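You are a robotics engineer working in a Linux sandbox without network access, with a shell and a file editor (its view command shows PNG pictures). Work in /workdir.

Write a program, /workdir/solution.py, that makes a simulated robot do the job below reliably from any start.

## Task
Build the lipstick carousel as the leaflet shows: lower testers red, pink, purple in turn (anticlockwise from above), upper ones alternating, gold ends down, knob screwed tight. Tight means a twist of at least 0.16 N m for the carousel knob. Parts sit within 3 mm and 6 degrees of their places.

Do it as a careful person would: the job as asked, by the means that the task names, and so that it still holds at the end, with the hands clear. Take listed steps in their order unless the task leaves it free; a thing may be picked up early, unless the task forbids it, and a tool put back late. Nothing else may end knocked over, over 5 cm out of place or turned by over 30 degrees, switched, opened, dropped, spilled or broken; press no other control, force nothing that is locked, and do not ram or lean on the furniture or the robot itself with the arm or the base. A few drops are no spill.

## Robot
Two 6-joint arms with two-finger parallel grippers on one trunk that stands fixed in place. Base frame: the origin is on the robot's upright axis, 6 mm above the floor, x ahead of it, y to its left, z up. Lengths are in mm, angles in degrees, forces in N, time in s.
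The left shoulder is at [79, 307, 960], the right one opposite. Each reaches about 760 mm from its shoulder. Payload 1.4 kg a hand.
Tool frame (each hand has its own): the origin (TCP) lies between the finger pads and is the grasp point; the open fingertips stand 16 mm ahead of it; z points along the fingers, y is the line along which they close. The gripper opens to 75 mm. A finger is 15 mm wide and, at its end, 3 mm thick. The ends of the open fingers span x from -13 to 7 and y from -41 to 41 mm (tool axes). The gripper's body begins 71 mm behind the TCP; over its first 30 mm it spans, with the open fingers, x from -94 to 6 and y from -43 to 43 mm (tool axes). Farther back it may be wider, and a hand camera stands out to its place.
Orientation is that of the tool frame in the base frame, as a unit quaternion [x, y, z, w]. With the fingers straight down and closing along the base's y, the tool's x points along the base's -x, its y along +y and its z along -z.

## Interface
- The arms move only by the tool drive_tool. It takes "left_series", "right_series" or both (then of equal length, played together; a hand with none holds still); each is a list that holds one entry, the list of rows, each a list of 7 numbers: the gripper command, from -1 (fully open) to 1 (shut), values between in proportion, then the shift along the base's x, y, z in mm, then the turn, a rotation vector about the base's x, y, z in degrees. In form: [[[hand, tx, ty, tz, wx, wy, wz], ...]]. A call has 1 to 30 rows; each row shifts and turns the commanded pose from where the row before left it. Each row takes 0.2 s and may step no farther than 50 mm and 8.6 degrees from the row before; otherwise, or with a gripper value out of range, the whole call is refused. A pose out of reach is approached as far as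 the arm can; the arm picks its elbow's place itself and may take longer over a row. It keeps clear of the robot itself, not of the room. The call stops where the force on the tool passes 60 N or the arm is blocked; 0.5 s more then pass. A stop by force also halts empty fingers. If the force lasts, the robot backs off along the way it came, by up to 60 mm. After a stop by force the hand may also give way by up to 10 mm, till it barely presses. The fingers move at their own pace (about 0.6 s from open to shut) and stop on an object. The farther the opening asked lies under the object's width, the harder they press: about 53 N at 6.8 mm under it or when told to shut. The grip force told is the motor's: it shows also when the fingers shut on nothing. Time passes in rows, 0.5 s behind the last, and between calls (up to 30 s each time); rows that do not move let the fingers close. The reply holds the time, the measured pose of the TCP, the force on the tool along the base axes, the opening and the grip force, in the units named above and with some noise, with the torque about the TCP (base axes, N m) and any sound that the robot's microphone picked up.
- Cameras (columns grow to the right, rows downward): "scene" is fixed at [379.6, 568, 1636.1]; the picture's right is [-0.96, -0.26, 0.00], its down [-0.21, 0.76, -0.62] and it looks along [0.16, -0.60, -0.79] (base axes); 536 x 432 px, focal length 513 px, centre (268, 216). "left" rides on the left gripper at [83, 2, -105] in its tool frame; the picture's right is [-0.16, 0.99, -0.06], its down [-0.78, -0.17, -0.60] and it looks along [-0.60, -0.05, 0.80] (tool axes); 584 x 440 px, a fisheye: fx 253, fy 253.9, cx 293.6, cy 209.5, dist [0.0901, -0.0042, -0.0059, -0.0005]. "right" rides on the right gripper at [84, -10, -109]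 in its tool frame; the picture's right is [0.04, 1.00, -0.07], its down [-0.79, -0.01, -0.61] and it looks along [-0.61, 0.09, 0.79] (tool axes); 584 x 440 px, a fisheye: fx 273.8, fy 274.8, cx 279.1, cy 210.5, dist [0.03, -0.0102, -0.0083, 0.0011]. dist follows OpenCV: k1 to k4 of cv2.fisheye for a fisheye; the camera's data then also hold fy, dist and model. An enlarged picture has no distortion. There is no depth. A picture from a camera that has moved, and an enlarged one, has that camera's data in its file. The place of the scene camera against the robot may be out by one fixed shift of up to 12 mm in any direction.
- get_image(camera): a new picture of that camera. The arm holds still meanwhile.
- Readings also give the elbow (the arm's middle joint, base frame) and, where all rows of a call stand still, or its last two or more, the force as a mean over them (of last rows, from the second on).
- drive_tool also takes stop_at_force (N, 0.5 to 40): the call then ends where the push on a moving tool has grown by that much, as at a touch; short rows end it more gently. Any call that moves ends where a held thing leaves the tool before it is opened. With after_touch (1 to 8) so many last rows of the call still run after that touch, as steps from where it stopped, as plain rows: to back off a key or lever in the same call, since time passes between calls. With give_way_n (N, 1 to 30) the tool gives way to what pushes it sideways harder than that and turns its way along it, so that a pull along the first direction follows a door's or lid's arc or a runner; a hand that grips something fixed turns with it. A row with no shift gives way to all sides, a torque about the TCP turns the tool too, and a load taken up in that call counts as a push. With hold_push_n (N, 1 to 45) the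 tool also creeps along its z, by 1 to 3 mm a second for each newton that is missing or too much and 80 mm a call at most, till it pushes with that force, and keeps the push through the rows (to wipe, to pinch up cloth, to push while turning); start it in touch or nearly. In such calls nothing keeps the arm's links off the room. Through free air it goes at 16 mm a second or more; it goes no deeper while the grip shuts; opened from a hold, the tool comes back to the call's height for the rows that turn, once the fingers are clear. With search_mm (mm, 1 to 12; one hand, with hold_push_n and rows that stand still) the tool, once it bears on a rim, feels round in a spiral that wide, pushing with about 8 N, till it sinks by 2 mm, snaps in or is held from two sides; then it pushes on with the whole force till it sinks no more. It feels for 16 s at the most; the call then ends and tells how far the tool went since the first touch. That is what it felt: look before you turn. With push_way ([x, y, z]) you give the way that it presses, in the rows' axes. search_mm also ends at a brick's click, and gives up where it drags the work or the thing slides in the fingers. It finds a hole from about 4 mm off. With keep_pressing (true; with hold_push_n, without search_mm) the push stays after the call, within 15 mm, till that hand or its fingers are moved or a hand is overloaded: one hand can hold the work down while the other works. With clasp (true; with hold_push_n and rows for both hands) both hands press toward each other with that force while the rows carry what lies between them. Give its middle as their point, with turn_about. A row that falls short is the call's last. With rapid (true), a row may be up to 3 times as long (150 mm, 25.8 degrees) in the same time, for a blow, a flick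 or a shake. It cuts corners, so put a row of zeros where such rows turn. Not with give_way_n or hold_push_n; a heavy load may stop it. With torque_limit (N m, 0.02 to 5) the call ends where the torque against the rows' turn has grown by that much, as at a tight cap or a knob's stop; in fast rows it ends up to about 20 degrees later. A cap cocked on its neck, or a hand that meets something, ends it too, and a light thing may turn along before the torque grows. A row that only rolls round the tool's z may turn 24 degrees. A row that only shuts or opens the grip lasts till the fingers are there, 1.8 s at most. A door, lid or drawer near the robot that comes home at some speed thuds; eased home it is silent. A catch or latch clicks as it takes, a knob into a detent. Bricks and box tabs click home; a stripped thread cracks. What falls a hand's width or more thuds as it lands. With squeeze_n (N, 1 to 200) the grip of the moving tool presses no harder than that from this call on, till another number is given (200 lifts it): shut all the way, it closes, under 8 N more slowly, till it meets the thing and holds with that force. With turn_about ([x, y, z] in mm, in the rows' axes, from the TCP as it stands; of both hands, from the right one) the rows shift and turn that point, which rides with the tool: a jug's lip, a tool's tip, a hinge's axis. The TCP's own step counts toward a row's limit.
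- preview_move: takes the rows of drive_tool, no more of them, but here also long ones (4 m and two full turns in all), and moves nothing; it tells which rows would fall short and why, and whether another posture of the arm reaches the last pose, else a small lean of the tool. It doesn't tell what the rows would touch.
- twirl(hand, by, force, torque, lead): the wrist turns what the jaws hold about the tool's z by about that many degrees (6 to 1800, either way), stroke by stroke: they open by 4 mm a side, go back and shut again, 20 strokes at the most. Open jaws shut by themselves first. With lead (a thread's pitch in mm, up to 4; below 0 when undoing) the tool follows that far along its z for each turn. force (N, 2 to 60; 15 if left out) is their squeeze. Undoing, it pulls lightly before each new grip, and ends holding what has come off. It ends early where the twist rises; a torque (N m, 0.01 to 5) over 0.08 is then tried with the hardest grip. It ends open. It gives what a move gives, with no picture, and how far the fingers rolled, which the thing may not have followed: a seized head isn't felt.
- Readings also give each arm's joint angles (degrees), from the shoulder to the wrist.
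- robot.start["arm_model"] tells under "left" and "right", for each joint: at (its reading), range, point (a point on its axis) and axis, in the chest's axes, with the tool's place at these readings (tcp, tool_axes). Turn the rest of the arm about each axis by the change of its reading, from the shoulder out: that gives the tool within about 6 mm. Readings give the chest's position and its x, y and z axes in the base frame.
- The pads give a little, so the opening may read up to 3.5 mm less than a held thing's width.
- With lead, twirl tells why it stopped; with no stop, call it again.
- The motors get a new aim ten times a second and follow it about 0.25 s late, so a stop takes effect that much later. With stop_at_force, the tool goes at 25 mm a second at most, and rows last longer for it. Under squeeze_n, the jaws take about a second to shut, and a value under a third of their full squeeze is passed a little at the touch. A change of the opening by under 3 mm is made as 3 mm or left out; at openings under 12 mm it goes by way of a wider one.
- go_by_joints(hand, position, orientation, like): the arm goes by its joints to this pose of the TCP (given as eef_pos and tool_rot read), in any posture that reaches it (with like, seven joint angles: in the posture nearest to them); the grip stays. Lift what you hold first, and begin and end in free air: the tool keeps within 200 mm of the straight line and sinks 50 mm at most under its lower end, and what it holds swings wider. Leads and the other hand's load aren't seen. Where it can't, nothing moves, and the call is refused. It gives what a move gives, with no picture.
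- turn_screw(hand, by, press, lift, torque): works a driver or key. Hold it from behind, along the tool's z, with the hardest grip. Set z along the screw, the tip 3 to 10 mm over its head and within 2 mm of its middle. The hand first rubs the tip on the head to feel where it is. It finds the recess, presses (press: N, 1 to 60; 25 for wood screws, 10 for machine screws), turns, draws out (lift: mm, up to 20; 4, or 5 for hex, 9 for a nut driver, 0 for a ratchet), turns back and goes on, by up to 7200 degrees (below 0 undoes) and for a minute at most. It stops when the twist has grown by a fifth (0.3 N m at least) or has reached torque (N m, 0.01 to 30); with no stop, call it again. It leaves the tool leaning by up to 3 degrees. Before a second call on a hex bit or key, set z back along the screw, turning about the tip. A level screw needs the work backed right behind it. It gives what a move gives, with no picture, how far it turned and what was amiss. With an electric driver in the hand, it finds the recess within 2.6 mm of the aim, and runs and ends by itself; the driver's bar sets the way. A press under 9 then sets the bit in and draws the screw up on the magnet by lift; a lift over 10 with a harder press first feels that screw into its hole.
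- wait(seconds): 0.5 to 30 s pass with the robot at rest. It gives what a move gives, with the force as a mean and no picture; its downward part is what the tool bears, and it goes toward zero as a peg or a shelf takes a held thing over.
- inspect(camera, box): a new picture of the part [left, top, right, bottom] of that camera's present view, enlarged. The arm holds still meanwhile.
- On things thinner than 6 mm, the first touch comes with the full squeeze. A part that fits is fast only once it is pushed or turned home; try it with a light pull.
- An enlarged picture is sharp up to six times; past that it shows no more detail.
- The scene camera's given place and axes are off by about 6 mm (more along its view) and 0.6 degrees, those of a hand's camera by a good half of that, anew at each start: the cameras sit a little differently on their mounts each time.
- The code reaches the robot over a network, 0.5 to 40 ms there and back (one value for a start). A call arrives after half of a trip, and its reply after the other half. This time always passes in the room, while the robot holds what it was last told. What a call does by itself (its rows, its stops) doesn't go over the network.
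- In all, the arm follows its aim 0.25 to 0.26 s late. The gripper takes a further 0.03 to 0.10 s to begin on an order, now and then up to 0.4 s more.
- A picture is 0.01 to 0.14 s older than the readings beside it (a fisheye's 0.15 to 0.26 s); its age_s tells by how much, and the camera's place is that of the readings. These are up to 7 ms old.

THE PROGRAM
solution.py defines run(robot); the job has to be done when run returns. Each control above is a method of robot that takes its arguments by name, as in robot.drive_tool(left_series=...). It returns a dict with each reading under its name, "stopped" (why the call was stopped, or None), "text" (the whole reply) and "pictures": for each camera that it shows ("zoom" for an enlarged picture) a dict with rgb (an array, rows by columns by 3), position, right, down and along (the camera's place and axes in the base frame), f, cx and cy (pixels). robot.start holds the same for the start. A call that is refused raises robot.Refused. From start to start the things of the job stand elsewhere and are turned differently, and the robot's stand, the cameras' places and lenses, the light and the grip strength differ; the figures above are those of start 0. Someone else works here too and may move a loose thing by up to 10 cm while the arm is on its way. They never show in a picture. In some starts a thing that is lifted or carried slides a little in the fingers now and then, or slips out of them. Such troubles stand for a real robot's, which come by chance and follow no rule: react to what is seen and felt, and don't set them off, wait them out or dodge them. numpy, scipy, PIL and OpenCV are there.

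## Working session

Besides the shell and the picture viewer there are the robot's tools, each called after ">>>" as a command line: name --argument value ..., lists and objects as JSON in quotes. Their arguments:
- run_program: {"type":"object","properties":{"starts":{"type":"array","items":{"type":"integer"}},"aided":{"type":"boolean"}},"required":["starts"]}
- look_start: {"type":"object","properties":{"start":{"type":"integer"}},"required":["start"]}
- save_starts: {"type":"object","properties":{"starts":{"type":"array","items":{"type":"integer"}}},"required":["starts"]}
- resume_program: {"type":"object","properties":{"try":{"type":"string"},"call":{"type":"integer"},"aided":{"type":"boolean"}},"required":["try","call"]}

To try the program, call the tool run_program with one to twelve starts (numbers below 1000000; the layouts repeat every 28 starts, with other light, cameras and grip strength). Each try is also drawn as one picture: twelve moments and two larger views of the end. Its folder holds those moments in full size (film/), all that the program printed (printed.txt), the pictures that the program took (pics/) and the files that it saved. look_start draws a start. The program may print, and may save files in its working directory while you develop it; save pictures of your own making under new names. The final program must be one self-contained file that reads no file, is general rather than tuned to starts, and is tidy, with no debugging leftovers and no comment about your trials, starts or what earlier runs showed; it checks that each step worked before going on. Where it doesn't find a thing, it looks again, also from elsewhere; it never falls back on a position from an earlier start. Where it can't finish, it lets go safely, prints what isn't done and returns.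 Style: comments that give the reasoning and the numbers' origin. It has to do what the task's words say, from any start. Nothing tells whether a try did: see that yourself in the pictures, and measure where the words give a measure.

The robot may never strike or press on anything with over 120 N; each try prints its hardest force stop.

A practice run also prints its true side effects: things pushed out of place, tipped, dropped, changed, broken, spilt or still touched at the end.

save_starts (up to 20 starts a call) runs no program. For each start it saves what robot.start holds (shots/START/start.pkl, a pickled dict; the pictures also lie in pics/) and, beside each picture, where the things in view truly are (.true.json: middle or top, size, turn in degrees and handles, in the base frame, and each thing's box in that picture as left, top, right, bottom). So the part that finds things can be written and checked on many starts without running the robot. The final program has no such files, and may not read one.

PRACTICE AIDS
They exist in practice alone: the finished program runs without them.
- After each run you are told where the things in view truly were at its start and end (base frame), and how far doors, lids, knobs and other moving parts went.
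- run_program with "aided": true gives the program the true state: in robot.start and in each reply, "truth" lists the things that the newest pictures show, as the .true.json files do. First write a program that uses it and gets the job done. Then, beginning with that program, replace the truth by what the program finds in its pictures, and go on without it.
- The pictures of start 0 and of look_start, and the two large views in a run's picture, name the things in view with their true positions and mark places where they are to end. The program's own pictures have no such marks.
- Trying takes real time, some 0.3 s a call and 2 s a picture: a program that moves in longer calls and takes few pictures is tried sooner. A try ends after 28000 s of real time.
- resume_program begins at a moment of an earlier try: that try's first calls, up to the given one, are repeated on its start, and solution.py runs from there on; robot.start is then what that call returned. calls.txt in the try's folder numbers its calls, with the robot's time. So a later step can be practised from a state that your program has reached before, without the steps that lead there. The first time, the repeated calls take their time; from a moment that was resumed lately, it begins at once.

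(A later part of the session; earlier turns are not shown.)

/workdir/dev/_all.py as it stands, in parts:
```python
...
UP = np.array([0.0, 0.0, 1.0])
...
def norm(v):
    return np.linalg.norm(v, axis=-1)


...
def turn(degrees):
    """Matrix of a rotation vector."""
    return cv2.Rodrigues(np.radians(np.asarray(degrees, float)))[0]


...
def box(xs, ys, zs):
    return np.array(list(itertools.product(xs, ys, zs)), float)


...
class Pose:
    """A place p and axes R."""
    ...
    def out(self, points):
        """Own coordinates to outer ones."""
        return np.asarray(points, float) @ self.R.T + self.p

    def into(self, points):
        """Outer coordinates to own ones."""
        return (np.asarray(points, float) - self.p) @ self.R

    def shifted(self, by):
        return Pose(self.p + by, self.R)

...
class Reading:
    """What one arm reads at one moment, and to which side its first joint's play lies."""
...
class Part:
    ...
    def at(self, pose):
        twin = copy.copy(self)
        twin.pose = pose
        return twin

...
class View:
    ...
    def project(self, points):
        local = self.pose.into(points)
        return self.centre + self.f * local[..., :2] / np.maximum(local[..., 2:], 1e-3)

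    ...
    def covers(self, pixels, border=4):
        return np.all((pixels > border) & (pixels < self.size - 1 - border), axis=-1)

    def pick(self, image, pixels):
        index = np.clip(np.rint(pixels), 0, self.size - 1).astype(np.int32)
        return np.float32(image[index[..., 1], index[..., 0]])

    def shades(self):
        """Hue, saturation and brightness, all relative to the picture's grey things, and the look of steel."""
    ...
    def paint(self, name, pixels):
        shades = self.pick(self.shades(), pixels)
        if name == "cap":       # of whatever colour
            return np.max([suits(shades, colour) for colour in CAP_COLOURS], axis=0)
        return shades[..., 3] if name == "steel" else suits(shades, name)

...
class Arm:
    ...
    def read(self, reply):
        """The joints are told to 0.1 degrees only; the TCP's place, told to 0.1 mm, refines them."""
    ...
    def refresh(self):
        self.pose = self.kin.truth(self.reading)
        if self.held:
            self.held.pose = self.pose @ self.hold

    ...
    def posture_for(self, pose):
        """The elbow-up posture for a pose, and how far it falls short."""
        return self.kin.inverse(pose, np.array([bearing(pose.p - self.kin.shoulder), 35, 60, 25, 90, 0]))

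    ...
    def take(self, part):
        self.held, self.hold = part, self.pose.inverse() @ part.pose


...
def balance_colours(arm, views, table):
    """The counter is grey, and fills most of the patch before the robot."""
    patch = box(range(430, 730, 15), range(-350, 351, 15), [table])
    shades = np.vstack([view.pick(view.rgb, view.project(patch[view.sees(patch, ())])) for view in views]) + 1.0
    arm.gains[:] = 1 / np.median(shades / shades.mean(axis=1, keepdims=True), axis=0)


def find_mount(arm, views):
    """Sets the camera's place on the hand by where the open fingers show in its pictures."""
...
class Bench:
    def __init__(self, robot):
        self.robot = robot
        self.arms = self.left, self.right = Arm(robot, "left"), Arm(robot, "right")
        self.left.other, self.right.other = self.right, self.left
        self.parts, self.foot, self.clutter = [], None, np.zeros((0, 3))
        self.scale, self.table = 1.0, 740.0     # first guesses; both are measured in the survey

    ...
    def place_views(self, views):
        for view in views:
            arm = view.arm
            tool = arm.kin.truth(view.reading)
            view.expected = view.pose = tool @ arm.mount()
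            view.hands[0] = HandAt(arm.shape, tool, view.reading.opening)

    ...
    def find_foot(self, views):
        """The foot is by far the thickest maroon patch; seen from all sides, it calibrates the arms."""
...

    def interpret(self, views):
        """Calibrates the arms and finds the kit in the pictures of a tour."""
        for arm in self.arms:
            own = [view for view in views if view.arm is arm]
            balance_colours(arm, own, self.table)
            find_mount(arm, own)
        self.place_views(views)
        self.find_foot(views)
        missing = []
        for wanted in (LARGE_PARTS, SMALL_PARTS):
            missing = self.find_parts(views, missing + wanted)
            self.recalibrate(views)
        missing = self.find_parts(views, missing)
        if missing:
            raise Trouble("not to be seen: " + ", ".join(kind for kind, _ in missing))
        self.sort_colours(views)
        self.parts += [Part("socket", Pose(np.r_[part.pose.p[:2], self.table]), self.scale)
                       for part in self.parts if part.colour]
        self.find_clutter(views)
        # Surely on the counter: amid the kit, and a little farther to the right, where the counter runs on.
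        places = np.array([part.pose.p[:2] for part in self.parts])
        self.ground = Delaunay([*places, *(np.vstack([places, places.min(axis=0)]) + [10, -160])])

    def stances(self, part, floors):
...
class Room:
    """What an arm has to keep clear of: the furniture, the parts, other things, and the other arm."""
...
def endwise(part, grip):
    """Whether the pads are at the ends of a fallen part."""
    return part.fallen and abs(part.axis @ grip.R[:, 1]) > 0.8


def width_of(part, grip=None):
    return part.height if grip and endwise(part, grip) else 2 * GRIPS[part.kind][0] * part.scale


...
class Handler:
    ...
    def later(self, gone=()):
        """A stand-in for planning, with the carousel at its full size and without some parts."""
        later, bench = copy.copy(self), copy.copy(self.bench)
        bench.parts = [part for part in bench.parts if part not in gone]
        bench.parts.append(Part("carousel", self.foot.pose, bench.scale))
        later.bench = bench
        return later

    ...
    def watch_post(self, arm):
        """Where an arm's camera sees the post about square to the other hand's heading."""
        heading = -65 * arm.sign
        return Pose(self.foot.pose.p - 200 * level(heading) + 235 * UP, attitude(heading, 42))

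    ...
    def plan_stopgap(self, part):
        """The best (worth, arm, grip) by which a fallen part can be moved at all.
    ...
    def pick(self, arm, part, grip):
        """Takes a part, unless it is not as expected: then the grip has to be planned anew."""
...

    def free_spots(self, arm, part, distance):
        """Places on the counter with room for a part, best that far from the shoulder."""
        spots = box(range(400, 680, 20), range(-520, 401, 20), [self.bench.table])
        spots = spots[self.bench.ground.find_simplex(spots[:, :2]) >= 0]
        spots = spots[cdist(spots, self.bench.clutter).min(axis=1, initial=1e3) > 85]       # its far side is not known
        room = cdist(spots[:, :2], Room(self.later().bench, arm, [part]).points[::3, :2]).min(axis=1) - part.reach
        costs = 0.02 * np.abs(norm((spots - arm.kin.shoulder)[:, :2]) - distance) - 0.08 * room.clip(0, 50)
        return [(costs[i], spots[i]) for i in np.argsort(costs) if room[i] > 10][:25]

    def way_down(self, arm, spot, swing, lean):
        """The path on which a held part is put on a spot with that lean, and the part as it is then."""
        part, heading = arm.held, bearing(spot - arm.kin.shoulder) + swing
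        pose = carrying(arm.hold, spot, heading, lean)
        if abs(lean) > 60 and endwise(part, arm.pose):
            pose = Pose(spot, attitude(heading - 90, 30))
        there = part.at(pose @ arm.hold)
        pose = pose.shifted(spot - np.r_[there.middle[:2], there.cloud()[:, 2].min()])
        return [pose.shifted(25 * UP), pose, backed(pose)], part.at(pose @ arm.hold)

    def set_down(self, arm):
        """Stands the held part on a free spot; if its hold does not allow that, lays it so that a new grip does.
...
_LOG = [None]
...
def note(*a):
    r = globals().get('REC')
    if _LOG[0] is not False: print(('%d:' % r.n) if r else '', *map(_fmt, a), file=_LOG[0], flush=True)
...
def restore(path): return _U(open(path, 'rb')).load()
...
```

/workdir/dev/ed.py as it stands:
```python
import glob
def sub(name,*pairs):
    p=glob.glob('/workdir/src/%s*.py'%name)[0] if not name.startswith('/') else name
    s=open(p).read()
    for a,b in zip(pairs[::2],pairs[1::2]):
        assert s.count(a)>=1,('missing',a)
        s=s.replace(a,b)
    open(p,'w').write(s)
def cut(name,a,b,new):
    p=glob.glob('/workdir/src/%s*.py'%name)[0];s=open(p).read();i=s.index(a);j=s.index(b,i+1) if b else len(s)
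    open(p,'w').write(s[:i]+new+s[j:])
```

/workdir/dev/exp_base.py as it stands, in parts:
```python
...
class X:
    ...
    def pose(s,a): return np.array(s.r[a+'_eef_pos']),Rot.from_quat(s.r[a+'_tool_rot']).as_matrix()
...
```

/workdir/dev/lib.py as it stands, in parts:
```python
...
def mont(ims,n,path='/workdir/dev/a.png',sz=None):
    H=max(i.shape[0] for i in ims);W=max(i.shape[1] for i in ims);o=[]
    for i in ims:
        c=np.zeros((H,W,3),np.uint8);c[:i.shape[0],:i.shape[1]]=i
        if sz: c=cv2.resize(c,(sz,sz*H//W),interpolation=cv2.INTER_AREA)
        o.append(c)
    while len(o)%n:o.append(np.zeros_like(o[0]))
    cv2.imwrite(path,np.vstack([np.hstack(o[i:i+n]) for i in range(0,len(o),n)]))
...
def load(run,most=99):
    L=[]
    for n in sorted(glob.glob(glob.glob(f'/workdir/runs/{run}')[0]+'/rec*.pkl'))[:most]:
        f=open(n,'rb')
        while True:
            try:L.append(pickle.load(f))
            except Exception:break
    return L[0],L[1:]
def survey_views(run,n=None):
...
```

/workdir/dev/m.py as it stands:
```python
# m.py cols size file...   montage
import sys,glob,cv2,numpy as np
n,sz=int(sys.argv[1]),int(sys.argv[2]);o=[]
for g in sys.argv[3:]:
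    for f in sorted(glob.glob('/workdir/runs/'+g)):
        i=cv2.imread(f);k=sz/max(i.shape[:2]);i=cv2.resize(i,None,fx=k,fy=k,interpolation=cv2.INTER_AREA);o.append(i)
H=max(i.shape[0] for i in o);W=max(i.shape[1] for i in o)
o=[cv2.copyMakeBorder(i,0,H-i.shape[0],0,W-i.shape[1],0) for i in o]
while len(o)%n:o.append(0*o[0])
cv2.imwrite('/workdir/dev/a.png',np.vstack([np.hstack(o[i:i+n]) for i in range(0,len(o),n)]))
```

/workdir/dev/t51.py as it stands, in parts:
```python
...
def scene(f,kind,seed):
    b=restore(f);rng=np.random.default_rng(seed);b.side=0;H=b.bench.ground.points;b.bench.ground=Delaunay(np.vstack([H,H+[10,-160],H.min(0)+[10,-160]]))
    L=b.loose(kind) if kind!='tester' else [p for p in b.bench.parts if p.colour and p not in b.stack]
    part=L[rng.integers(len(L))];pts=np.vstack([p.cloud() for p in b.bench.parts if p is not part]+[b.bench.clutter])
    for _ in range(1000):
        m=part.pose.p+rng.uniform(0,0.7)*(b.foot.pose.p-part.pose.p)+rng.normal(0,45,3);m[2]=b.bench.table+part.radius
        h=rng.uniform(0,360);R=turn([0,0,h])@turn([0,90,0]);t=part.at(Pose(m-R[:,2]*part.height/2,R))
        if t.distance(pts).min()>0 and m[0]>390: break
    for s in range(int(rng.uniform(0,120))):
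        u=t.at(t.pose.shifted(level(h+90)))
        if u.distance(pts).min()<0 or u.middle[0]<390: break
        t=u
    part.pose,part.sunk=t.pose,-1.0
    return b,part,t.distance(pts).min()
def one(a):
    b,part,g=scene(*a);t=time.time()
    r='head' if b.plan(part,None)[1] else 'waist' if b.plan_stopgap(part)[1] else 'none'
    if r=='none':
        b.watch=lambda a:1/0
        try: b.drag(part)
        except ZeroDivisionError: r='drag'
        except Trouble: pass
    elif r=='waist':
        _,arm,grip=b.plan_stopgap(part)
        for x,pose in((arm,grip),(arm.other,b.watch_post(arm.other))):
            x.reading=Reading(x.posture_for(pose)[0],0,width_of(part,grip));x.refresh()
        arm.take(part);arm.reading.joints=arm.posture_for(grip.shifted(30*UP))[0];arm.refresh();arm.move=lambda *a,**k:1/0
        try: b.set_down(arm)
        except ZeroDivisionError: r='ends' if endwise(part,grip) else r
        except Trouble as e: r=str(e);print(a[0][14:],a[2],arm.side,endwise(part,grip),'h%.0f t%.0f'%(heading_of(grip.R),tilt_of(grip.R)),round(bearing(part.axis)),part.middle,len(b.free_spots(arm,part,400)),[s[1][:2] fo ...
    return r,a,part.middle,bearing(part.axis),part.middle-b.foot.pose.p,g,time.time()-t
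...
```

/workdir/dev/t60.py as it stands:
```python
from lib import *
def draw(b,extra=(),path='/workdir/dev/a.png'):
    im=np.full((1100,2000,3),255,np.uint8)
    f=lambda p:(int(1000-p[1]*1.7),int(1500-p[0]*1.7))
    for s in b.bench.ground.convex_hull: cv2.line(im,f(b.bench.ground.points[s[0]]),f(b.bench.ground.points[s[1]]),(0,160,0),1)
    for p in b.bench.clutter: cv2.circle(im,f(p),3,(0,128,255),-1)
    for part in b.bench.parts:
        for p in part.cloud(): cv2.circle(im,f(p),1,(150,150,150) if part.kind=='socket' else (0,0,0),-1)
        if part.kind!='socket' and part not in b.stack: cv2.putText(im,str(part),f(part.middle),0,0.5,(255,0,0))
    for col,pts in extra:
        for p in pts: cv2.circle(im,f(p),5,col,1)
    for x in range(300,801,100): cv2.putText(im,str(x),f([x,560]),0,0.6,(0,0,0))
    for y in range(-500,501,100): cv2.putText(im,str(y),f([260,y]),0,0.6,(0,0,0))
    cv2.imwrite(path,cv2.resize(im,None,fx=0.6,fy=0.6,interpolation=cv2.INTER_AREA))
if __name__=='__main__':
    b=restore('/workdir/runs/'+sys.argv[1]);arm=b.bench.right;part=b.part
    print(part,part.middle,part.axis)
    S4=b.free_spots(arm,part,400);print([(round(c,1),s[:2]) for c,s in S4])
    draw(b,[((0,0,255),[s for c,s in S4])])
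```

View /workdir/dev/a.png

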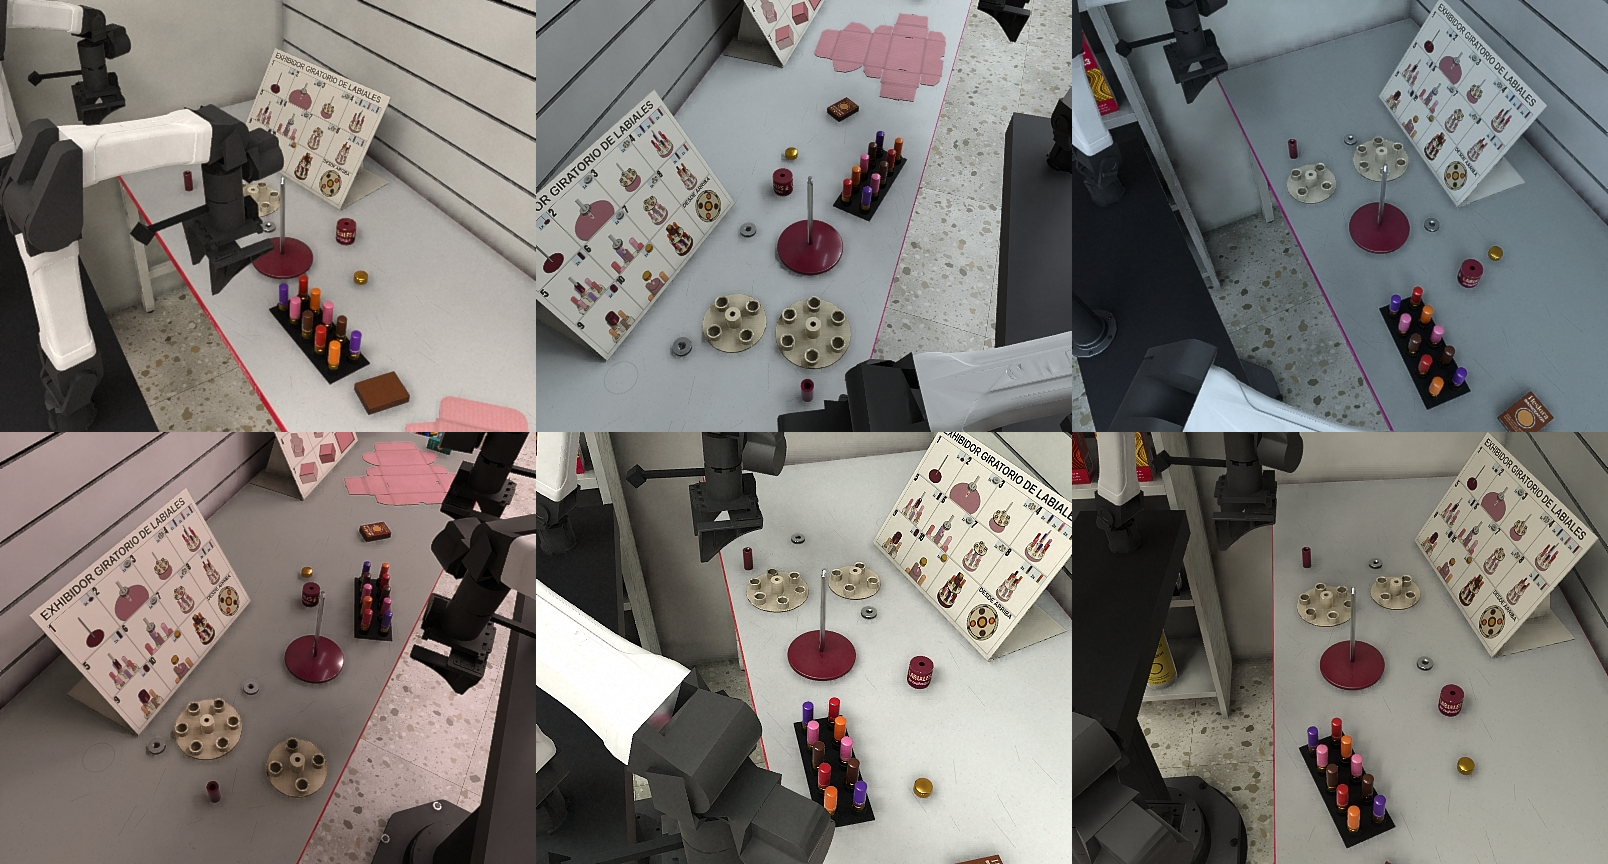

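```bash
cd /workdir/dev; ls /workdir/runs | grep "^03[4-7]" | tr '\n' ' '; cat > t61.py <<'E'
from lib import *
import multiprocessing as mp,_all
def one(run):
    _all._LOG[0]=False
    st,B,V=survey_views(run,18)
    for arm in B.arms:
        own=[v for v in V if v.arm is arm];balance_colours(arm,own,B.table);find_mount(arm,own)
    B.place_views(V);B.find_foot(V)
    xs,ys=np.arange(250,700,2.),np.arange(-640,640,2.)
    g=np.stack(np.meshgrid(xs,ys,B.table,indexing='ij'),-1)[:,:,0]
    A=[]
    for v in V:
        px=v.project(g);c=v.pick(v.rgb,px)*v.gains;c[~v.covers(px)|(v.paint('black',px)>0.5)]=np.nan;A.append(c)
    im=np.nan_to_num(np.nanmedian(A,0)).clip(0,255).astype(np.uint8)[::-1,::-1,::-1].copy()
    cv2.putText(im,run,(3,20),0,0.6,(0,255,255),2)
    return im
if __name__=='__main__':
    R=[os.path.basename(d) for d in sorted(glob.glob('/workdir/runs/042*'))+sorted(glob.glob('/workdir/runs/041*'))[:4]]
    with mp.Pool(4) as p: mont(p.map(one,R),3)
E
time python t61.py 2>&1 | grep -v Warn | tail
```

```text
034_start111 035_start112 035_start113 035_start114 035_start115 035_start116 035_start117 035_start118 035_start119 036_start112 036_start120 036_start121 036_start122 036_start123 036_start124 036_start125 036_start127 037_start126 037_start128 037_start129 037_start130 037_start131 037_start132 037_start133 037_start134   im=np.nan_to_num(np.nanmedian(A,0)).clip(0,255).astype(np.uint8)[::-1,::-1,::-1].copy()
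  im=np.nan_to_num(np.nanmedian(A,0)).clip(0,255).astype(np.uint8)[::-1,::-1,::-1].copy()
  im=np.nan_to_num(np.nanmedian(A,0)).clip(0,255).astype(np.uint8)[::-1,::-1,::-1].copy()
  im=np.nan_to_num(np.nanmedian(A,0)).clip(0,255).astype(np.uint8)[::-1,::-1,::-1].copy()
real	0m40.100s
user	1m13.473s
sys	0m3.374s
```

View /workdir/dev/a.png

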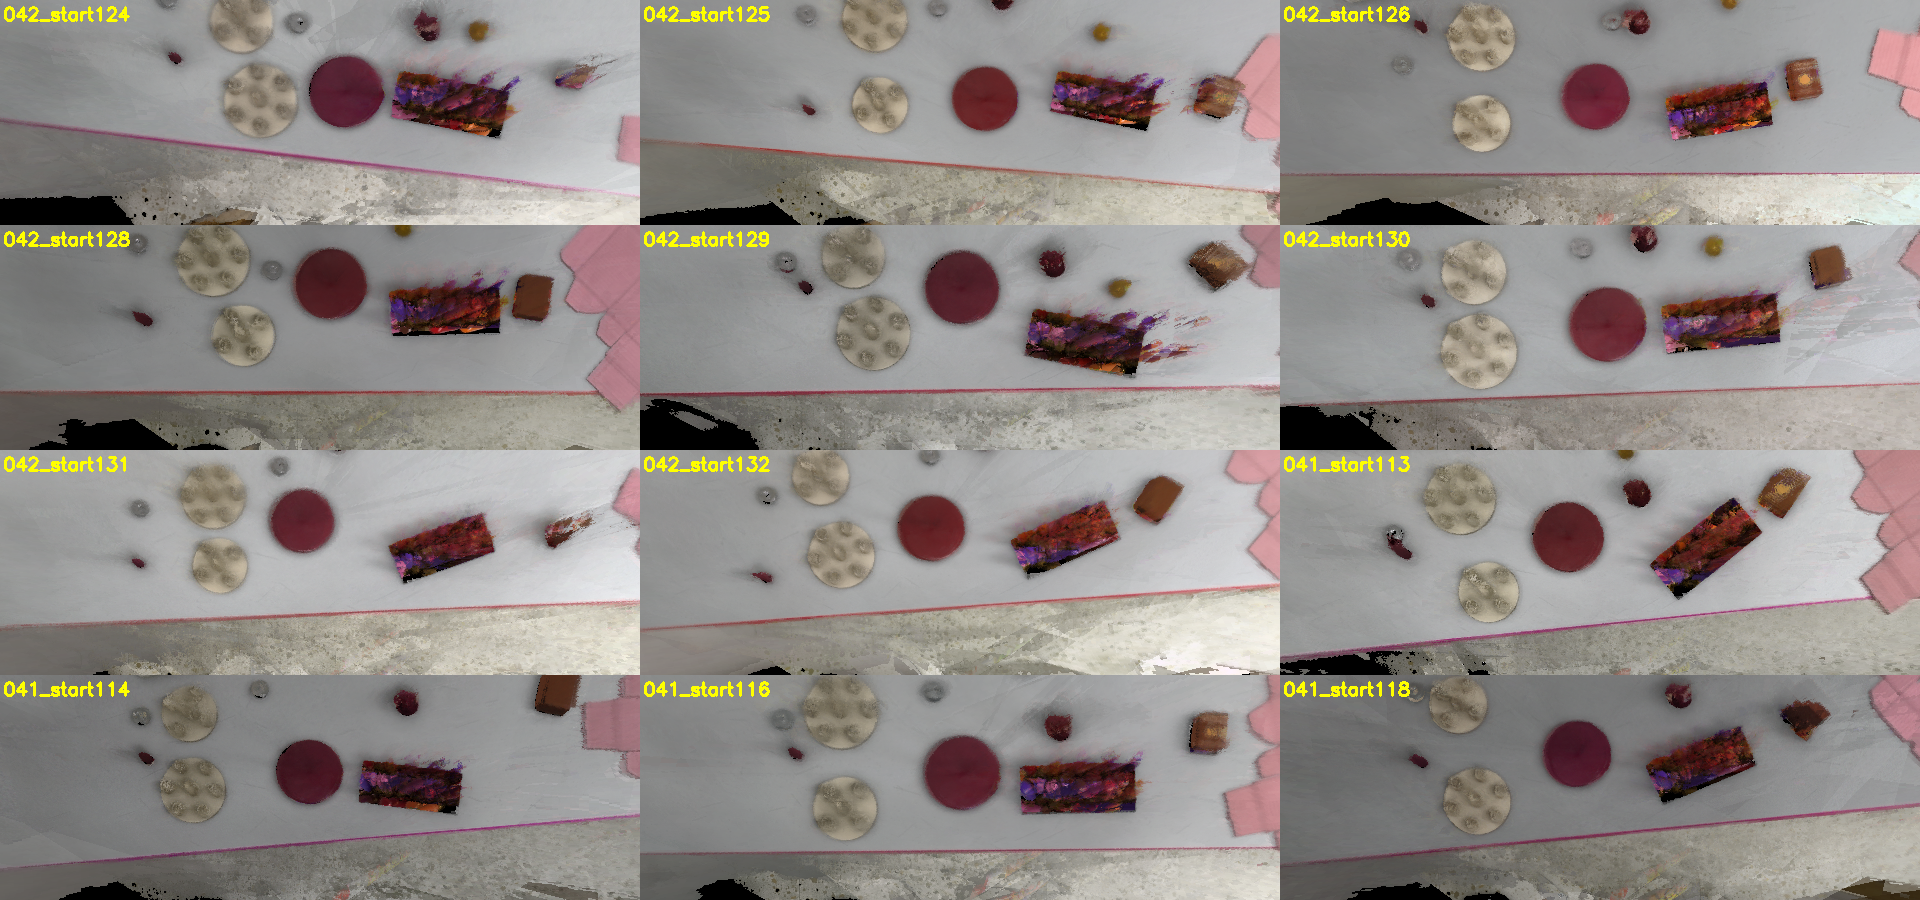

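```bash
cd /workdir/dev; sed -n 1,140p ../src/00_head.py; grep -n "def box" -A6 ../src/*.py; df -h /workdir | tail -1; ls /workdir/runs/035_start113 | grep rec
```

```text
"""Builds the lipstick carousel with two soft arms, guided by the hand cameras.

The leaflet's order: thrust ring, large plate, six testers, spacer tube, thrust
ring, small plate, four testers, sign drum, knob.

The arms' readings are several degrees off, far more than the fits allow.  So
the program first calibrates both arms on the carousel's foot, then finds every
part by matching its outline, and steers each grip and each fit by what the
cameras show: one hand works while the other looks on from the side.

Units are mm, degrees (radians where said), N and s; places are in the base frame.
"""
import contextlib
import copy
import itertools

import cv2
import numpy as np
from scipy import ndimage
from scipy.optimize import linear_sum_assignment
from scipy.sparse.csgraph import shortest_path
from scipy.spatial import ConvexHull, Delaunay
from scipy.spatial.distance import cdist
from scipy.spatial.transform import Rotation

UP = np.array([0.0, 0.0, 1.0])


class Trouble(Exception):
    """A step did not work out; the caller may try it anew."""


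class Unfinished(Exception):
    """No further try would help."""


class BadHold(Trouble):
    """The part has to be set down and gripped anew."""


class Lost(Trouble):
    def __init__(self, part):
        super().__init__(f"the {part} is not seen where it should be")
        self.part = part


# --------------------------------------------------------------------------
# Geometry
# --------------------------------------------------------------------------

def norm(v):
    return np.linalg.norm(v, axis=-1)


def unit(v):
    v = np.asarray(v, float)
    return v / np.maximum(norm(v), 1e-9)[..., None]


def turn(degrees):
    """Matrix of a rotation vector."""
    return cv2.Rodrigues(np.radians(np.asarray(degrees, float)))[0]


def turn_of(matrix):
    """Rotation vector of a matrix."""
    return Rotation.from_matrix(matrix).as_rotvec(degrees=True)


def turn_onto(a, b):
    """The shortest rotation vector that takes direction a to direction b."""
    axis = np.cross(a, b)
    return unit(axis) * np.degrees(np.arctan2(norm(axis), np.dot(a, b)))


def level(heading):
    """The level unit vector of a heading."""
    return np.array([np.cos(np.radians(heading)), np.sin(np.radians(heading)), 0.0])


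def bearing(v):
    return np.degrees(np.arctan2(v[1], v[0]))


def wrap(angle, period=360.0):
    return (angle + period / 2) % period - period / 2


def box(xs, ys, zs):
    return np.array(list(itertools.product(xs, ys, zs)), float)


def attitude(heading, tilt, roll=0.0):
    """Tool axes with the fingers tilted from straight down toward a heading.

    Without roll the jaws close along a level line and the camera hangs under the hand.
    """
    return turn([0, 0, heading]) @ turn([0, -tilt, 0]) @ np.diag([-1.0, 1.0, -1.0]) @ turn([0, 0, roll])


def heading_of(axes):
    return wrap(bearing(axes[:, 1]) - 90.0)


class Pose:
    """A place p and axes R."""

    def __init__(self, p, R=None):
        self.p = np.array(p, float)
        self.R = np.eye(3) if R is None else np.array(R, float)

    def __matmul__(self, other):
        return Pose(self.p + self.R @ other.p, self.R @ other.R)

    def inverse(self):
        return Pose(-self.R.T @ self.p, self.R.T)

    def out(self, points):
        """Own coordinates to outer ones."""
        return np.asarray(points, float) @ self.R.T + self.p

    def into(self, points):
        """Outer coordinates to own ones."""
        return (np.asarray(points, float) - self.p) @ self.R

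    def shifted(self, by):
        return Pose(self.p + by, self.R)

    def turned(self, by, about):
        Q = turn(by)
        return Pose(about + Q @ (self.p - about), Q @ self.R)

    def plus(self, step):
        """Shifted by step[:3] and turned by step[3:] about its own origin."""
        return Pose(self.p + step[:3], turn(step[3:]) @ self.R)

    def minus(self, other):
        return np.r_[self.p - other.p, turn_of(self.R @ other.R.T)]


../src/00_head.py:89:def box(xs, ys, zs):
../src/00_head.py-90-    return np.array(list(itertools.product(xs, ys, zs)), float)
../src/00_head.py-91-
../src/00_head.py-92-
../src/00_head.py-93-def attitude(heading, tilt, roll=0.0):
../src/00_head.py-94-    """Tool axes with the fingers tilted from straight down toward a heading.
../src/00_head.py-95-
/dev/vda        252G   52G   30G  64% /
rec.pkl
rec_0072.pkl
rec_0149.pkl
rec_0227.pkl
rec_0298.pkl
rec_0373.pkl
rec_0448.pkl
rec_0523.pkl
rec_0605.pkl
rec_0781.pkl
```

```bash
cd /workdir/dev; python - <<'E'
from ed import *
sub('60','''        # Surely on the counter: amid the kit, and a little farther to the right, where the counter runs on.
        places = np.array([part.pose.p[:2] for part in self.parts])
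        self.ground = Delaunay([*places, *(np.vstack([places, places.min(axis=0)]) + [10, -160])])
''','''        self.find_edge(views)
''',
'''    def interpret(self, views):''','''    def find_edge(self, views):
        """The counter's front edge, with x pointing inward; its trim is the one long, thin, coloured line."""
        xs, ys = np.arange(220, 520, 2), np.arange(-450, 451, 10)
        grid, ridges = box(xs, ys, [self.table]).reshape(len(xs), len(ys), 3), 0.0
        for view in views:
            pixels = view.project(grid)
            ridges += ndimage.white_tophat(view.pick(view.shades(), pixels)[..., 1], (9, 1)) * view.covers(pixels)

        def strength(line):
            rows = np.searchsorted(xs[:-1], line[0] - np.tan(np.radians(line[1])) * ys)
            return np.median(ridges[rows, range(len(ys))])

        x, angle = max(itertools.product(xs, np.arange(-15, 15, 0.25)), key=strength)
        self.edge = Pose([x, 0, self.table], turn([0, 0, angle]))
        note('edge', x, angle, strength((x, angle)), max(strength(l) for l in itertools.product(xs, np.arange(-15, 15, 0.5)) if abs(l[0] - x) > 14))  #D

    def interpret(self, views):''',
"self.parts, self.foot, self.clutter = [], None, np.zeros((0, 3))","self.parts, self.foot, self.edge, self.clutter = [], None, None, np.zeros((0, 3))")
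sub('00',"import ConvexHull, Delaunay","import ConvexHull")
E
cat > t62.py <<'E'
from lib import *
import multiprocessing as mp,_all
def one(run):
    _all._LOG[0]=False
    try: st,B,V=survey_views(run,18)
    except Exception as e: return run,None
    for arm in B.arms:
        own=[v for v in V if v.arm is arm];balance_colours(arm,own,B.table);find_mount(arm,own)
    B.place_views(V);B.find_foot(V);_all._LOG[0]=None;t=time.time();print(run,end=' ');B.find_edge(V)
    return run,(B.edge.p,B.edge.R)
if __name__=='__main__':
    R=[os.path.basename(d) for d in sorted(glob.glob('/workdir/runs/03[5-9]*'))+sorted(glob.glob('/workdir/runs/042*'))]
    with mp.Pool(4) as p: E=dict(p.map(one,R))
    pickle.dump(E,open('edges.pkl','wb'));print([k for k in E if E[k] is None])
E
nproc; time python t62.py 2>&1 | tail -60
```

```text
2
035_start118  edge 380 5.25 3.05 0.39
036_start120  edge 374 -5.75 3.35 0.43
035_start112  edge 350 -4.00 2.21 0.25
035_start115  edge 376 -4.00 3.56 0.42
035_start119  edge 376 -5.00 4.35 0.19
035_start116  edge 346 0.50 3.13 0.31
035_start113  edge 348 5.75 3.28 0.39
036_start121  edge 416 -1.75 4.69 0.84
036_start112  edge 348 -4.50 2.06 0.29
035_start117  edge 354 -5.25 3.84 0.34
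035_start114  edge 364 4.75 3.26 0.40
036_start122  edge 358 -1.00 3.32 0.49
036_start123  edge 364 -1.00 3.67 0.41
042_start124  edge 382 -6.75 3.67 0.39
036_start127  edge 348 2.75 2.05 0.36
042_start128  edge 364 0.00 2.66 0.60
036_start124  edge 380 -6.75 3.79 0.40
042_start131  edge 370 2.50 2.82 0.53
042_start125  edge 366 -4.75 2.47 0.41
042_start129  edge 368 0.75 3.75 0.33
036_start125  edge 366 -4.75 2.36 0.44
042_start126  edge 350 0.25 2.23 0.34
042_start132  edge 384 4.00 2.97 0.40
042_start130  edge 358 2.00 2.38 0.42
['037_start126', '037_start128', '037_start129', '037_start130', '037_start131', '037_start132', '037_start133', '037_start134', '038_start135', '038_start136', '038_start137', '038_start138', '038_start139', '038_start140', '038_start141', '038_start142', '039_start141']
real	1m16.721s
user	2m26.172s
sys	0m2.684s
```

```bash
cd /workdir/dev; python - <<'E'
from ed import *
cut('80','    def free_spots','    def way_down','''    def free_spots(self, arm, part, distance):
        """Places on the counter with room for a part, best that far from the shoulder."""
        edge = self.bench.edge
        spots = edge.out(box(range(60, 320, 20), range(-490, 401, 25), [0]))
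        spots = spots[cdist(spots, self.bench.clutter).min(axis=1, initial=1e3) > 85]       # its far side is not known
        room = cdist(spots[:, :2], Room(self.later().bench, arm, [part]).points[::3, :2]).min(axis=1)
        room = np.minimum(room, edge.into(spots)[:, 0] - 10) - part.reach
        costs = 0.02 * np.abs(norm((spots - arm.kin.shoulder)[:, :2]) - distance) - 0.08 * room.clip(0, 50)
        return [(costs[i], spots[i]) for i in np.argsort(costs) if room[i] > 10][:35]

''')
s=open('t51.py').read()
s=s.replace("H=b.bench.ground.points;b.bench.ground=Delaunay(np.vstack([H,H+[10,-160],H.min(0)+[10,-160]]))","fix(b,f)")
s=s.replace("except ZeroDivisionError: r='ends' if endwise(part,grip) else r","except ZeroDivisionError: r=('ends' if endwise(part,grip) else r)+'>'+LAST[0]")
s=s.replace("def one(a):","""LAST=['']
import _all
def _note(*a):
    if a[0]=='set down':
        there=a[1].at(a[2]@ARM[0].hold);LAST[0]='again' if a[3]==5 else 'stand' if there.lean<60 else 'head' if there.lean>135 else 'any'
ARM=[0];_all.note=_note
def one(a):""").replace("arm.take(part);","ARM[0]=arm;arm.take(part);")
open('t51.py','w').write(s)
open('lib.py','a').write('''
def fix(b,f):
    p,R=pickle.load(open('/workdir/dev/edges.pkl','rb'))[f.split('/')[-2]];b.bench.edge=Pose([p[0],0,b.bench.table],R);return b
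''')
E
sed -i "s/b=restore('\/workdir\/runs\/'+sys.argv\[1\])/b=fix(restore('\/workdir\/runs\/'+sys.argv[1]),sys.argv[1])/; s/for s in b.bench.ground.convex_hull.*/cv2.line(im,f(b.bench.edge.out([0,-600,0])),f(b.bench.edge.out([0,600,0])),(0,160,0),2)/" t60.py; time python t51.py 100 tester
```

```text
tester Counter({'waist>again': 73, 'head': 22, 'none': 2, 'drag': 1, 'waist>any': 1, 'waist>stand': 1}) time 11.64947772026062
   036_start124/ck_513.pkl 13 [ 626. -186.  741.] -144 [ 113. -134.] 0.6
   036_start124/ck_221.pkl 93 [ 570. -164.  741.] 103 [  55. -112.] 0.3
real	4m20.053s
user	8m13.646s
sys	0m0.600s
```

```bash
cd /workdir/dev; cat > t63.py <<'E'
from lib import *
import t60
f=sys.argv[1];b=fix(restore('/workdir/runs/'+f),f);part=b.part;b.side=0
_,arm,grip=b.plan_stopgap(part)
for x,pose in((arm,grip),(arm.other,b.watch_post(arm.other))):
    x.reading=Reading(x.posture_for(pose)[0],0,width_of(part,grip));x.refresh()
arm.take(part);arm.reading.joints=arm.posture_for(grip.shifted(30*UP))[0];arm.refresh();arm.move=lambda *a,**k:1/0
t=time.time()
try: b.set_down(arm)
except ZeroDivisionError: pass
print(time.time()-t)
t60.draw(b,[((0,0,255),[s for c,s in b.free_spots(arm,part,400)])])
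E
python t63.py 042_start128/ck_796.pkl; cd ..; grep -n "TROUBLE the fingers" -B42 runs/042_start126/log.txt | grep -v "find\|meas" | cut -c1-230 | head -50; grep -n "TROUBLE the fingers" -B42 runs/042_start124/log.txt | grep -v "find\|meas" | cut -c1-230 | head -30
```

```text
 waist purple tester [657.73 -258.85 740.92] [0.66 0.75 -0.01] 5.55 right <[ 653.2 -263.9  751.4] h48.5 t35.0> False
 set down purple tester <[ 425.7 -458.4  752.4] h-104.4 t35.4> 5
1.6671714782714844
910-580:      TRUTH purple tester (580.00 -157.00 750.00) tilt 90 yaw 28.00 est-true [0.49 -0.36 -1.72] lean 89.20
911-581:   move right 5 <[ 589.8 -185.7  762.7] h-61.9 t-21.3> miss [0.18 0.61 -0.28 -0.27 -0.02 0.06] F [-1.90 0.20 1.10] op 27.00
914-582:      TRUTH purple tester (580.00 -157.00 750.00) tilt 90 yaw 28.00 est-true [0.30 -0.14 -1.91] lean 89.41
915-582:  grip miss [-1.87 0.62 -4.33]
916-583:   move right 2 <[ 589.6 -183.5  762.1] h-62.0 t-22.2> miss [0.29 0.53 -0.33 0.02 0.22 0.10] F [-4.60 -0.40 4.40] op 27.00
919-584:      TRUTH purple tester (580.00 -157.00 750.00) tilt 90 yaw 28.00 est-true [-0.41 2.06 -2.55] lean 89.35
920-584:  grip miss [-1.95 0.26 -4.49]
921-585:   move right 2 <[ 590.2 -183.4  762.8] h-62.6 t-23.2> miss [0.25 0.59 -0.18 -0.07 0.34 -0.10] F [0.50 -1.00 2.20] op 27.00
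924-586:      TRUTH purple tester (580.00 -157.00 750.00) tilt 90 yaw 28.00 est-true [-0.09 2.74 -2.58] lean 89.90
925-586:  grip miss [-2.36 0.25 -5.79]
926-587:   move right 3 <[ 590.7 -183.2  762.4] h-63.1 t-24.3> miss [0.24 0.58 0.04 -0.37 0.12 -0.00] F [-1.00 -0.80 2.70] op 27.00
929-588:      TRUTH purple tester (580.00 -157.00 750.00) tilt 90 yaw 28.00 est-true [-0.20 2.86 -3.10] lean 90.05
930-588:  grip miss [-2.37 -0.36 -6.31]
931-589:   move right 3 <[ 590.8 -183.3  762.1] h-63.9 t-26.0> miss [0.39 0.34 0.30 -0.45 0.79 -0.00] F [-2.80 -1.80 3.10] op 27.00
934-590:      TRUTH purple tester (582.00 -156.00 750.00) tilt 90 yaw 28.00 est-true [-1.60 2.31 -2.86] lean 89.65
935-590:  grip miss [-2.44 -0.29 -5.91]
936-591:   move right 3 <[ 591.8 -183.4  762.5] h-64.5 t-27.2> miss [0.30 0.48 0.29 -0.36 0.40 -0.00] F [-1.80 -1.80 3.80] op 27.00
939-592:      TRUTH purple tester (582.00 -156.00 750.00) tilt 90 yaw 28.00 est-true [-1.38 2.19 -2.47] lean 89.62
940-592:  grip miss [-2.49 -1.03 -6.23]
941-593:   move right 3 <[ 591.8 -183.6  762.1] h-65.1 t-28.5> miss [0.27 0.38 0.41 -0.48 0.33 0.00] F [-2.60 -2.60 4.20] op 27.00
944-594:      TRUTH purple tester (582.00 -156.00 750.00) tilt 90 yaw 28.00 est-true [-1.69 2.31 -2.33] lean 90.87
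945-594:  grip miss [-2.74 -0.97 -6.69]
946-595:   move right 3 <[ 592.1 -183.7  762.1] h-65.9 t-30.0> miss [0.32 0.46 0.38 -0.48 0.47 -0.00] F [-1.50 -1.60 3.20] op 27.00
949-596:      TRUTH purple tester (582.00 -156.00 750.00) tilt 90 yaw 28.00 est-true [-1.51 2.25 -2.78] lean 89.75
950-596:  grip miss [-2.57 -1.54 -6.91]
951-597:   move right 3 <[ 592.3 -184.   761.9] h-66.5 t-31.4> miss [0.28 0.45 0.40 -0.35 0.45 0.00] F [-1.10 -1.80 4.40] op 27.00
952:597: TROUBLE the fingers could not be brought round the purple tester
--
1053-686:      TRUTH purple tester (582.00 -198.00 750.00) tilt 90 yaw 21.00 est-true [-0.97 -1.28 1.73] lean 90.23
1054-687:   move right 4 <[ 589.2 -227.6  762.9] h-69.0 t-22.6> miss [0.09 0.07 0.07 0.07 -0.06 0.27] F [0.10 -0.60 0.00] op 31.80
1057-688:      TRUTH purple tester (582.00 -198.00 750.00) tilt 90 yaw 21.00 est-true [-0.50 -0.39 -0.57] lean 90.90
1058-688:  grip miss [-1.99 0.56 -3.37]
1059-689:   move right 2 <[ 590.5 -226.4  762.1] h-68.9 t-23.1> miss [0.08 -0.42 1.59 -1.11 -0.27 0.20] F [-2.50 -0.40 0.80] op 31.80
1062-690:      TRUTH purple tester (582.00 -198.00 750.00) tilt 90 yaw 21.00 est-true [-0.37 0.06 -1.98] lean 89.38
1063-690:  grip miss [-1.55 -0.99 -3.20]
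1064-691:   move right 2 <[ 590.1 -225.3  762.1] h-68.9 t-23.5> miss [0.12 0.67 -0.66 0.51 0.07 0.09] F [1.00 -0.20 1.50] op 31.80
1067-692:      TRUTH purple tester (582.00 -198.00 750.00) tilt 90 yaw 21.00 est-true [-0.71 1.28 -2.18] lean 89.28
1068-692:  grip miss [-1.57 -0.94 -3.39]
1069-693:   move right 2 <[ 589.8 -224.9  761.8] h-69.6 t-24.7> miss [0.34 0.72 -1.15 0.92 0.86 -0.10] F [-4.50 -0.80 2.70] op 31.80
1072-694:      TRUTH purple tester (582.00 -198.00 750.00) tilt 90 yaw 21.00 est-true [-1.16 2.26 -2.07] lean 90.22
1073-694:  grip miss [-1.90 -0.80 -3.84]
1074-695:   move right 2 <[ 590.  -225.4  761.7] h-70.1 t-25.9> miss [0.32 0.01 0.62 -0.46 0.49 -0.00] F [-1.50 -0.40 2.40] op 31.80
1077-696:      TRUTH purple tester (582.00 -198.00 750.00) tilt 90 yaw 21.00 est-true [-0.96 2.23 -2.59] lean 89.35
1078-696:  grip miss [-2.16 -0.88 -4.04]
1079-697:   move right 2 <[ 590.  -225.7  761.4] h-70.6 t-26.9> miss [0.24 -0.16 1.10 -0.87 0.17 0.00] F [-4.10 -0.50 3.20] op 31.80
1082-698:      TRUTH purple tester (582.00 -198.00 750.00) tilt 90 yaw 21.00 est-true [-1.19 2.31 -1.78] lean 91.71
1083-698:  grip miss [-2.43 -1.00 -4.46]
1084-699:   move right 2 <[ 590.3 -226.   761.6] h-71.0 t-27.9> miss [0.26 0.07 0.88 -0.69 0.17 0.10] F [-0.10 -0.80 3.00] op 31.80
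1087-700:      TRUTH purple tester (582.00 -198.00 750.00) tilt 90 yaw 21.00 est-true [-1.11 2.42 -2.03] lean 90.89
1088-700:  grip miss [-2.68 -0.85 -4.77]
133-51:      TRUTH ring (750.00 315.00 735.00) tilt 0 yaw -124.00 est-true [-22.79 1.54 5.35] lean 0.54
134-52:   move left 6 <[719.7 315.8 753.2] h1.3 t49.9> miss [-0.05 0.29 -0.39 0.01 -0.02 -0.02] F [-1.10 -0.10 0.30] op 49.00
137-53:      TRUTH ring (750.00 315.00 735.00) tilt 0 yaw -124.00 est-true [-10.20 1.25 0.48] lean 0.72
138-53:  grip miss [13.51 -0.00 -5.51]
139-54:   move left 5 <[732.2 315.7 747.2] h1.2 t53.8> miss [-0.04 -0.35 0.71 -0.72 0.10 -0.00] F [-0.80 0.00 0.00] op 49.00
142-55:      TRUTH ring (750.00 315.00 735.00) tilt 0 yaw -124.00 est-true [-2.14 0.75 -0.80] lean 0.15
143-55:  grip miss [8.03 -0.26 -1.36]
144-56:   move left 3 <[740.  315.8 747.7] h1.2 t56.4> miss [-0.12 0.11 0.20 -0.35 -0.09 -0.00] F [-2.00 0.60 2.40] op 49.00
147-57:      TRUTH ring (750.00 315.00 735.00) tilt 0 yaw -124.00 est-true [-1.34 0.68 -1.11] lean 0.28
148-57:  grip miss [0.31 -0.29 -2.61]
149-58:   move left 1 <[741.7 315.7 749.3] h1.2 t57.0> miss [-0.03 0.33 0.08 -0.07 -0.09 -0.10] F [-0.50 -0.20 0.20] op 49.00
152-59:      TRUTH ring (750.00 315.00 735.00) tilt 0 yaw -124.00 est-true [-1.78 0.88 -0.95] lean 0.20
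153-59:  grip miss [-1.98 0.05 -4.14]
154-60:   move left 2 <[741.5 316.1 748.3] h1.3 t56.7> miss [-0.05 0.06 0.41 -0.16 -0.09 0.00] F [-1.50 -1.00 0.80] op 49.00
157-61:      TRUTH ring (750.00 315.00 735.00) tilt 0 yaw -124.00 est-true [-1.39 1.17 -1.37] lean 0.35
158-61:  grip miss [-1.30 -0.04 -3.54]
159-62:   move left 2 <[741.8 316.1 747.5] h1.3 t56.5> miss [-0.00 -0.01 0.59 -0.42 -0.01 -0.00] F [0.00 0.00 3.10] op 49.00
162-63:      TRUTH ring (750.00 315.00 735.00) tilt 0 yaw -124.00 est-true [-1.23 1.23 -1.41] lean 0.31
163-63:  grip miss [-1.41 0.01 -2.74]
164-64:   move left 2 <[741.8 316.1 747.4] h1.3 t56.5> miss [0.01 0.17 -0.01 0.26 0.00 0.00] F [-0.30 0.70 3.30] op 49.00
167-65:      TRUTH ring (750.00 315.00 735.00) tilt 0 yaw -124.00 est-true [-1.39 1.25 -1.51] lean 0.32
168-65:  grip miss [-1.49 0.02 -2.73]
169-66:   move left 2 <[741.8 316.1 747.6] h1.3 t56.5> miss [0.07 0.17 0.00 0.30 0.02 -0.00] F [-0.40 -0.60 2.50] op 49.00
172-67:      TRUTH ring (750.00 315.00 735.00) tilt 0 yaw -124.00 est-true [-0.59 1.29 -1.37] lean 0.30
173-67:  grip miss [-0.76 0.08 -2.78]
174-68:   move left 1 <[741.8 316.1 747.6] h1.3 t56.5> miss [-0.01 0.26 -0.00 -0.06 0.03 -0.00] F [-2.00 -0.30 1.60] op 49.00
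175:68: TROUBLE the fingers could not be brought round the ring
```

```bash
cd /workdir; python dev/m.py 3 600 '042_start126/d_058[04]*' '042_start126/d_0596*' '042_start126/d_069[08]*' '042_start124/d_0065*'; sed -n 230,306p src/20_shapes.py; grep -n "TROUBLE the fingers" -B48 runs/042_start131/log.txt | grep -v "find\|meas" | cut -c1-200 | head -20
```

```text
    def hides(self, points, eye, grow):
        here = points @ self.normals.T + self.offsets - grow
        there = eye @ self.normals.T + self.offsets - grow
        with np.errstate(divide="ignore", invalid="ignore"):
            cut = here / (here - there)
        enter = np.where(there < here, cut, 0.0).max(axis=1).clip(0, None)
        return enter < np.where(there > here, cut, 1.0).min(axis=1).clip(None, 1)


FULL_OPENING = 75.0
# A finger's cross sections, measured on side and front views of the hand: tool z,
# its span in tool x, and its thickness outward from the pad.
FINGER = [(16, -5, 6.3, 3), (-9, -26.5, 6.3, 7), (-40, -57, 6.3, 17.5), (-52, -94, 6.3, 20), (-66, -94, 6.3, 20)]


class OpenFingers:
    """The outline of the wide open fingers in their own camera; it tells how that camera sits."""

    # Each line's ends: tool x, distance outward from the pad, tool z.
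    LINES = [((6.3, 15.0, -33), (6.3, 8.3, -13)), ((6.3, 6.5, -6), (6.3, 3.5, 13)),
             ((5.8, 2.3, 15.6), (5.8, 0.8, 15.6)), ((4, 0, 16), (-4, 0, 16)), ((-7, 0, 13.5), (-22, 0, -4))]
    solids, radius, height = np.zeros((0, 5)), 50.0, 0.0

    def __init__(self):
        ends = np.array([[(x, sign * (FULL_OPENING / 2 + out), z) for x, out, z in line]
                         for line in self.LINES for sign in (-1, 1)])
        shares = np.linspace(0, 1, 8)[:, None, None]
        self.points = (ends[:, 0] + shares * (ends[:, 1] - ends[:, 0])).reshape(-1, 3)
        self.tangents = np.tile(unit(ends[:, 1] - ends[:, 0]), (len(shares), 1))
        self.skin = box([6.3], (-40, 40), range(-30, 11, 5))
        self.skin_normals = np.tile([1.0, 0, 0], (len(self.skin), 1))
        self.skin_paints = np.full(len(self.skin), "black")

    def outline(self, eye, pixel):
        return self.points, self.tangents, 0 * self.points


SHAPES["fingers"] = OpenFingers()


class HandShape:
    """The hand in its tool frame, as convex blocks; each finger's blocks ride on its pad."""

    def __init__(self, mount):
        self.fingers = [(sign, Block(np.vstack([box((back, front), (0, sign * thick), [z])
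                                                for z, back, front, thick in pair])))
                        for sign in (-1, 1) for pair in zip(FINGER, FINGER[1:])]
        axis, behind = np.array([-44.6, 0, 0]), mount.out([0, 0, -10.5])
        rod = box([0], (-5, 5), (-5, 5))
        self.camera = Block(mount.out(box((-10, 10), (-10, 10), (-21, 0))))
        self.body = [Block(box((-94, 6.3), (-43, 43), (-58, -82))),
                     Block(box((-90, -70), (-20, 20), (-82, -106))),
                     Block(np.vstack([axis + 31 * circle(8) + z * UP for z in (-82, -190)])),
                     Block(np.vstack([behind + rod, axis + behind[2] * UP + rod])), self.camera]

    def blocks(self, opening):
        """Each block with the shift that it has at this opening."""
        return ([(block, np.array([0, sign * opening / 2, 0])) for sign, block in self.fingers]
                + [(block, np.zeros(3)) for block in self.body])


class HandAt:
    """The hand at a pose, as something that hides things."""

    def __init__(self, shape, pose, opening):
        self.blocks, self.pose = shape.blocks(opening), pose
        self.middle, self.reach = pose.out([-10, 0, -90]), 125.0

    def hides(self, points, eye, grow):
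        points, eye = self.pose.into(points), self.pose.into(eye)
        hidden = np.zeros(len(points), bool)
        for block, shift in self.blocks:
            if block.distance((eye - shift)[None])[0] > 12:      # not the camera's own housing
                hidden |= block.hides(points - shift, eye - shift, grow)
        return hidden


1640-920:      TRUTH brown tester (593.00 19.00 891.00) tilt 0 yaw -117.00 est-true [-129.78 -74.91 -141.63] lean 90.39
1641-920: plan brown tester [442.36 -31.60 749.58] 2.60 right <[480.4 -78.2 759.4] h-49.4 t-25.4>
1642-922:   move right 17 <[487.9 -97.5 800.6] h-49.5 t-25.0> miss [-0.04 0.40 -0.39 -0.06 -0.53 -0.22] F [-1.40 -0.20 -0.40] op 26.80
1645-923:      TRUTH brown tester (593.00 19.00 891.00) tilt 0 yaw -117.00 est-true [-128.81 -73.93 -142.43] lean 90.79
1646-924:   move right 5 <[481.6 -80.6 761.4] h-49.3 t-25.1> miss [0.32 0.56 -0.34 -0.38 -0.29 0.44] F [-0.10 -1.60 3.10] op 26.80
1649-925:      TRUTH brown tester (593.00 19.00 891.00) tilt 0 yaw -117.00 est-true [-128.14 -73.30 -142.97] lean 90.59
1650-925:  grip miss [-2.77 3.32 -3.35]
1651-926:   move right 2 <[483.5 -76.8 761.4] h-49.3 t-26.2> miss [0.24 0.29 0.37 -0.43 -0.16 0.30] F [0.20 -0.30 0.70] op 26.80
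1654-927:      TRUTH brown tester (593.00 19.00 891.00) tilt 0 yaw -117.00 est-true [-128.66 -72.45 -142.89] lean 91.01
1655-927:  grip miss [-1.92 -0.64 -3.84]
1656-928:   move right 2 <[483.3 -76.4 761.7] h-49.8 t-27.2> miss [0.22 0.32 0.20 -0.38 0.37 -0.00] F [-1.80 0.00 0.90] op 26.80
1659-929:      TRUTH brown tester (593.00 19.00 891.00) tilt 0 yaw -117.00 est-true [-129.17 -71.80 -143.09] lean 91.01
1660-929:  grip miss [-2.16 -0.74 -4.51]
1661-930:   move right 2 <[483.5 -76.2 761.6] h-50.1 t-27.9> miss [0.12 0.24 0.68 -0.76 -0.11 0.01] F [-1.30 -1.40 1.90] op 26.80
1664-931:      TRUTH brown tester (593.00 19.00 891.00) tilt 0 yaw -117.00 est-true [-129.30 -71.36 -143.22] lean 91.05
1665-931:  grip miss [-2.35 -0.88 -4.70]
1666-932:   move right 2 <[483.7 -76.4 761.7] h-50.5 t-28.7> miss [0.26 0.69 -0.19 -0.01 0.05 -0.00] F [1.80 -1.30 3.20] op 26.80
1669-933:      TRUTH brown tester (593.00 19.00 891.00) tilt 0 yaw -117.00 est-true [-129.22 -71.38 -143.06] lean 91.29
1670-933:  grip miss [-2.51 -0.94 -4.98]
1671-934:   move right 2 <[483.7 -76.7 761.4] h-51.1 t-29.8> miss [0.31 0.43 0.19 -0.35 0.27 0.00] F [-1.50 -2.40 2.70] op 26.80
```

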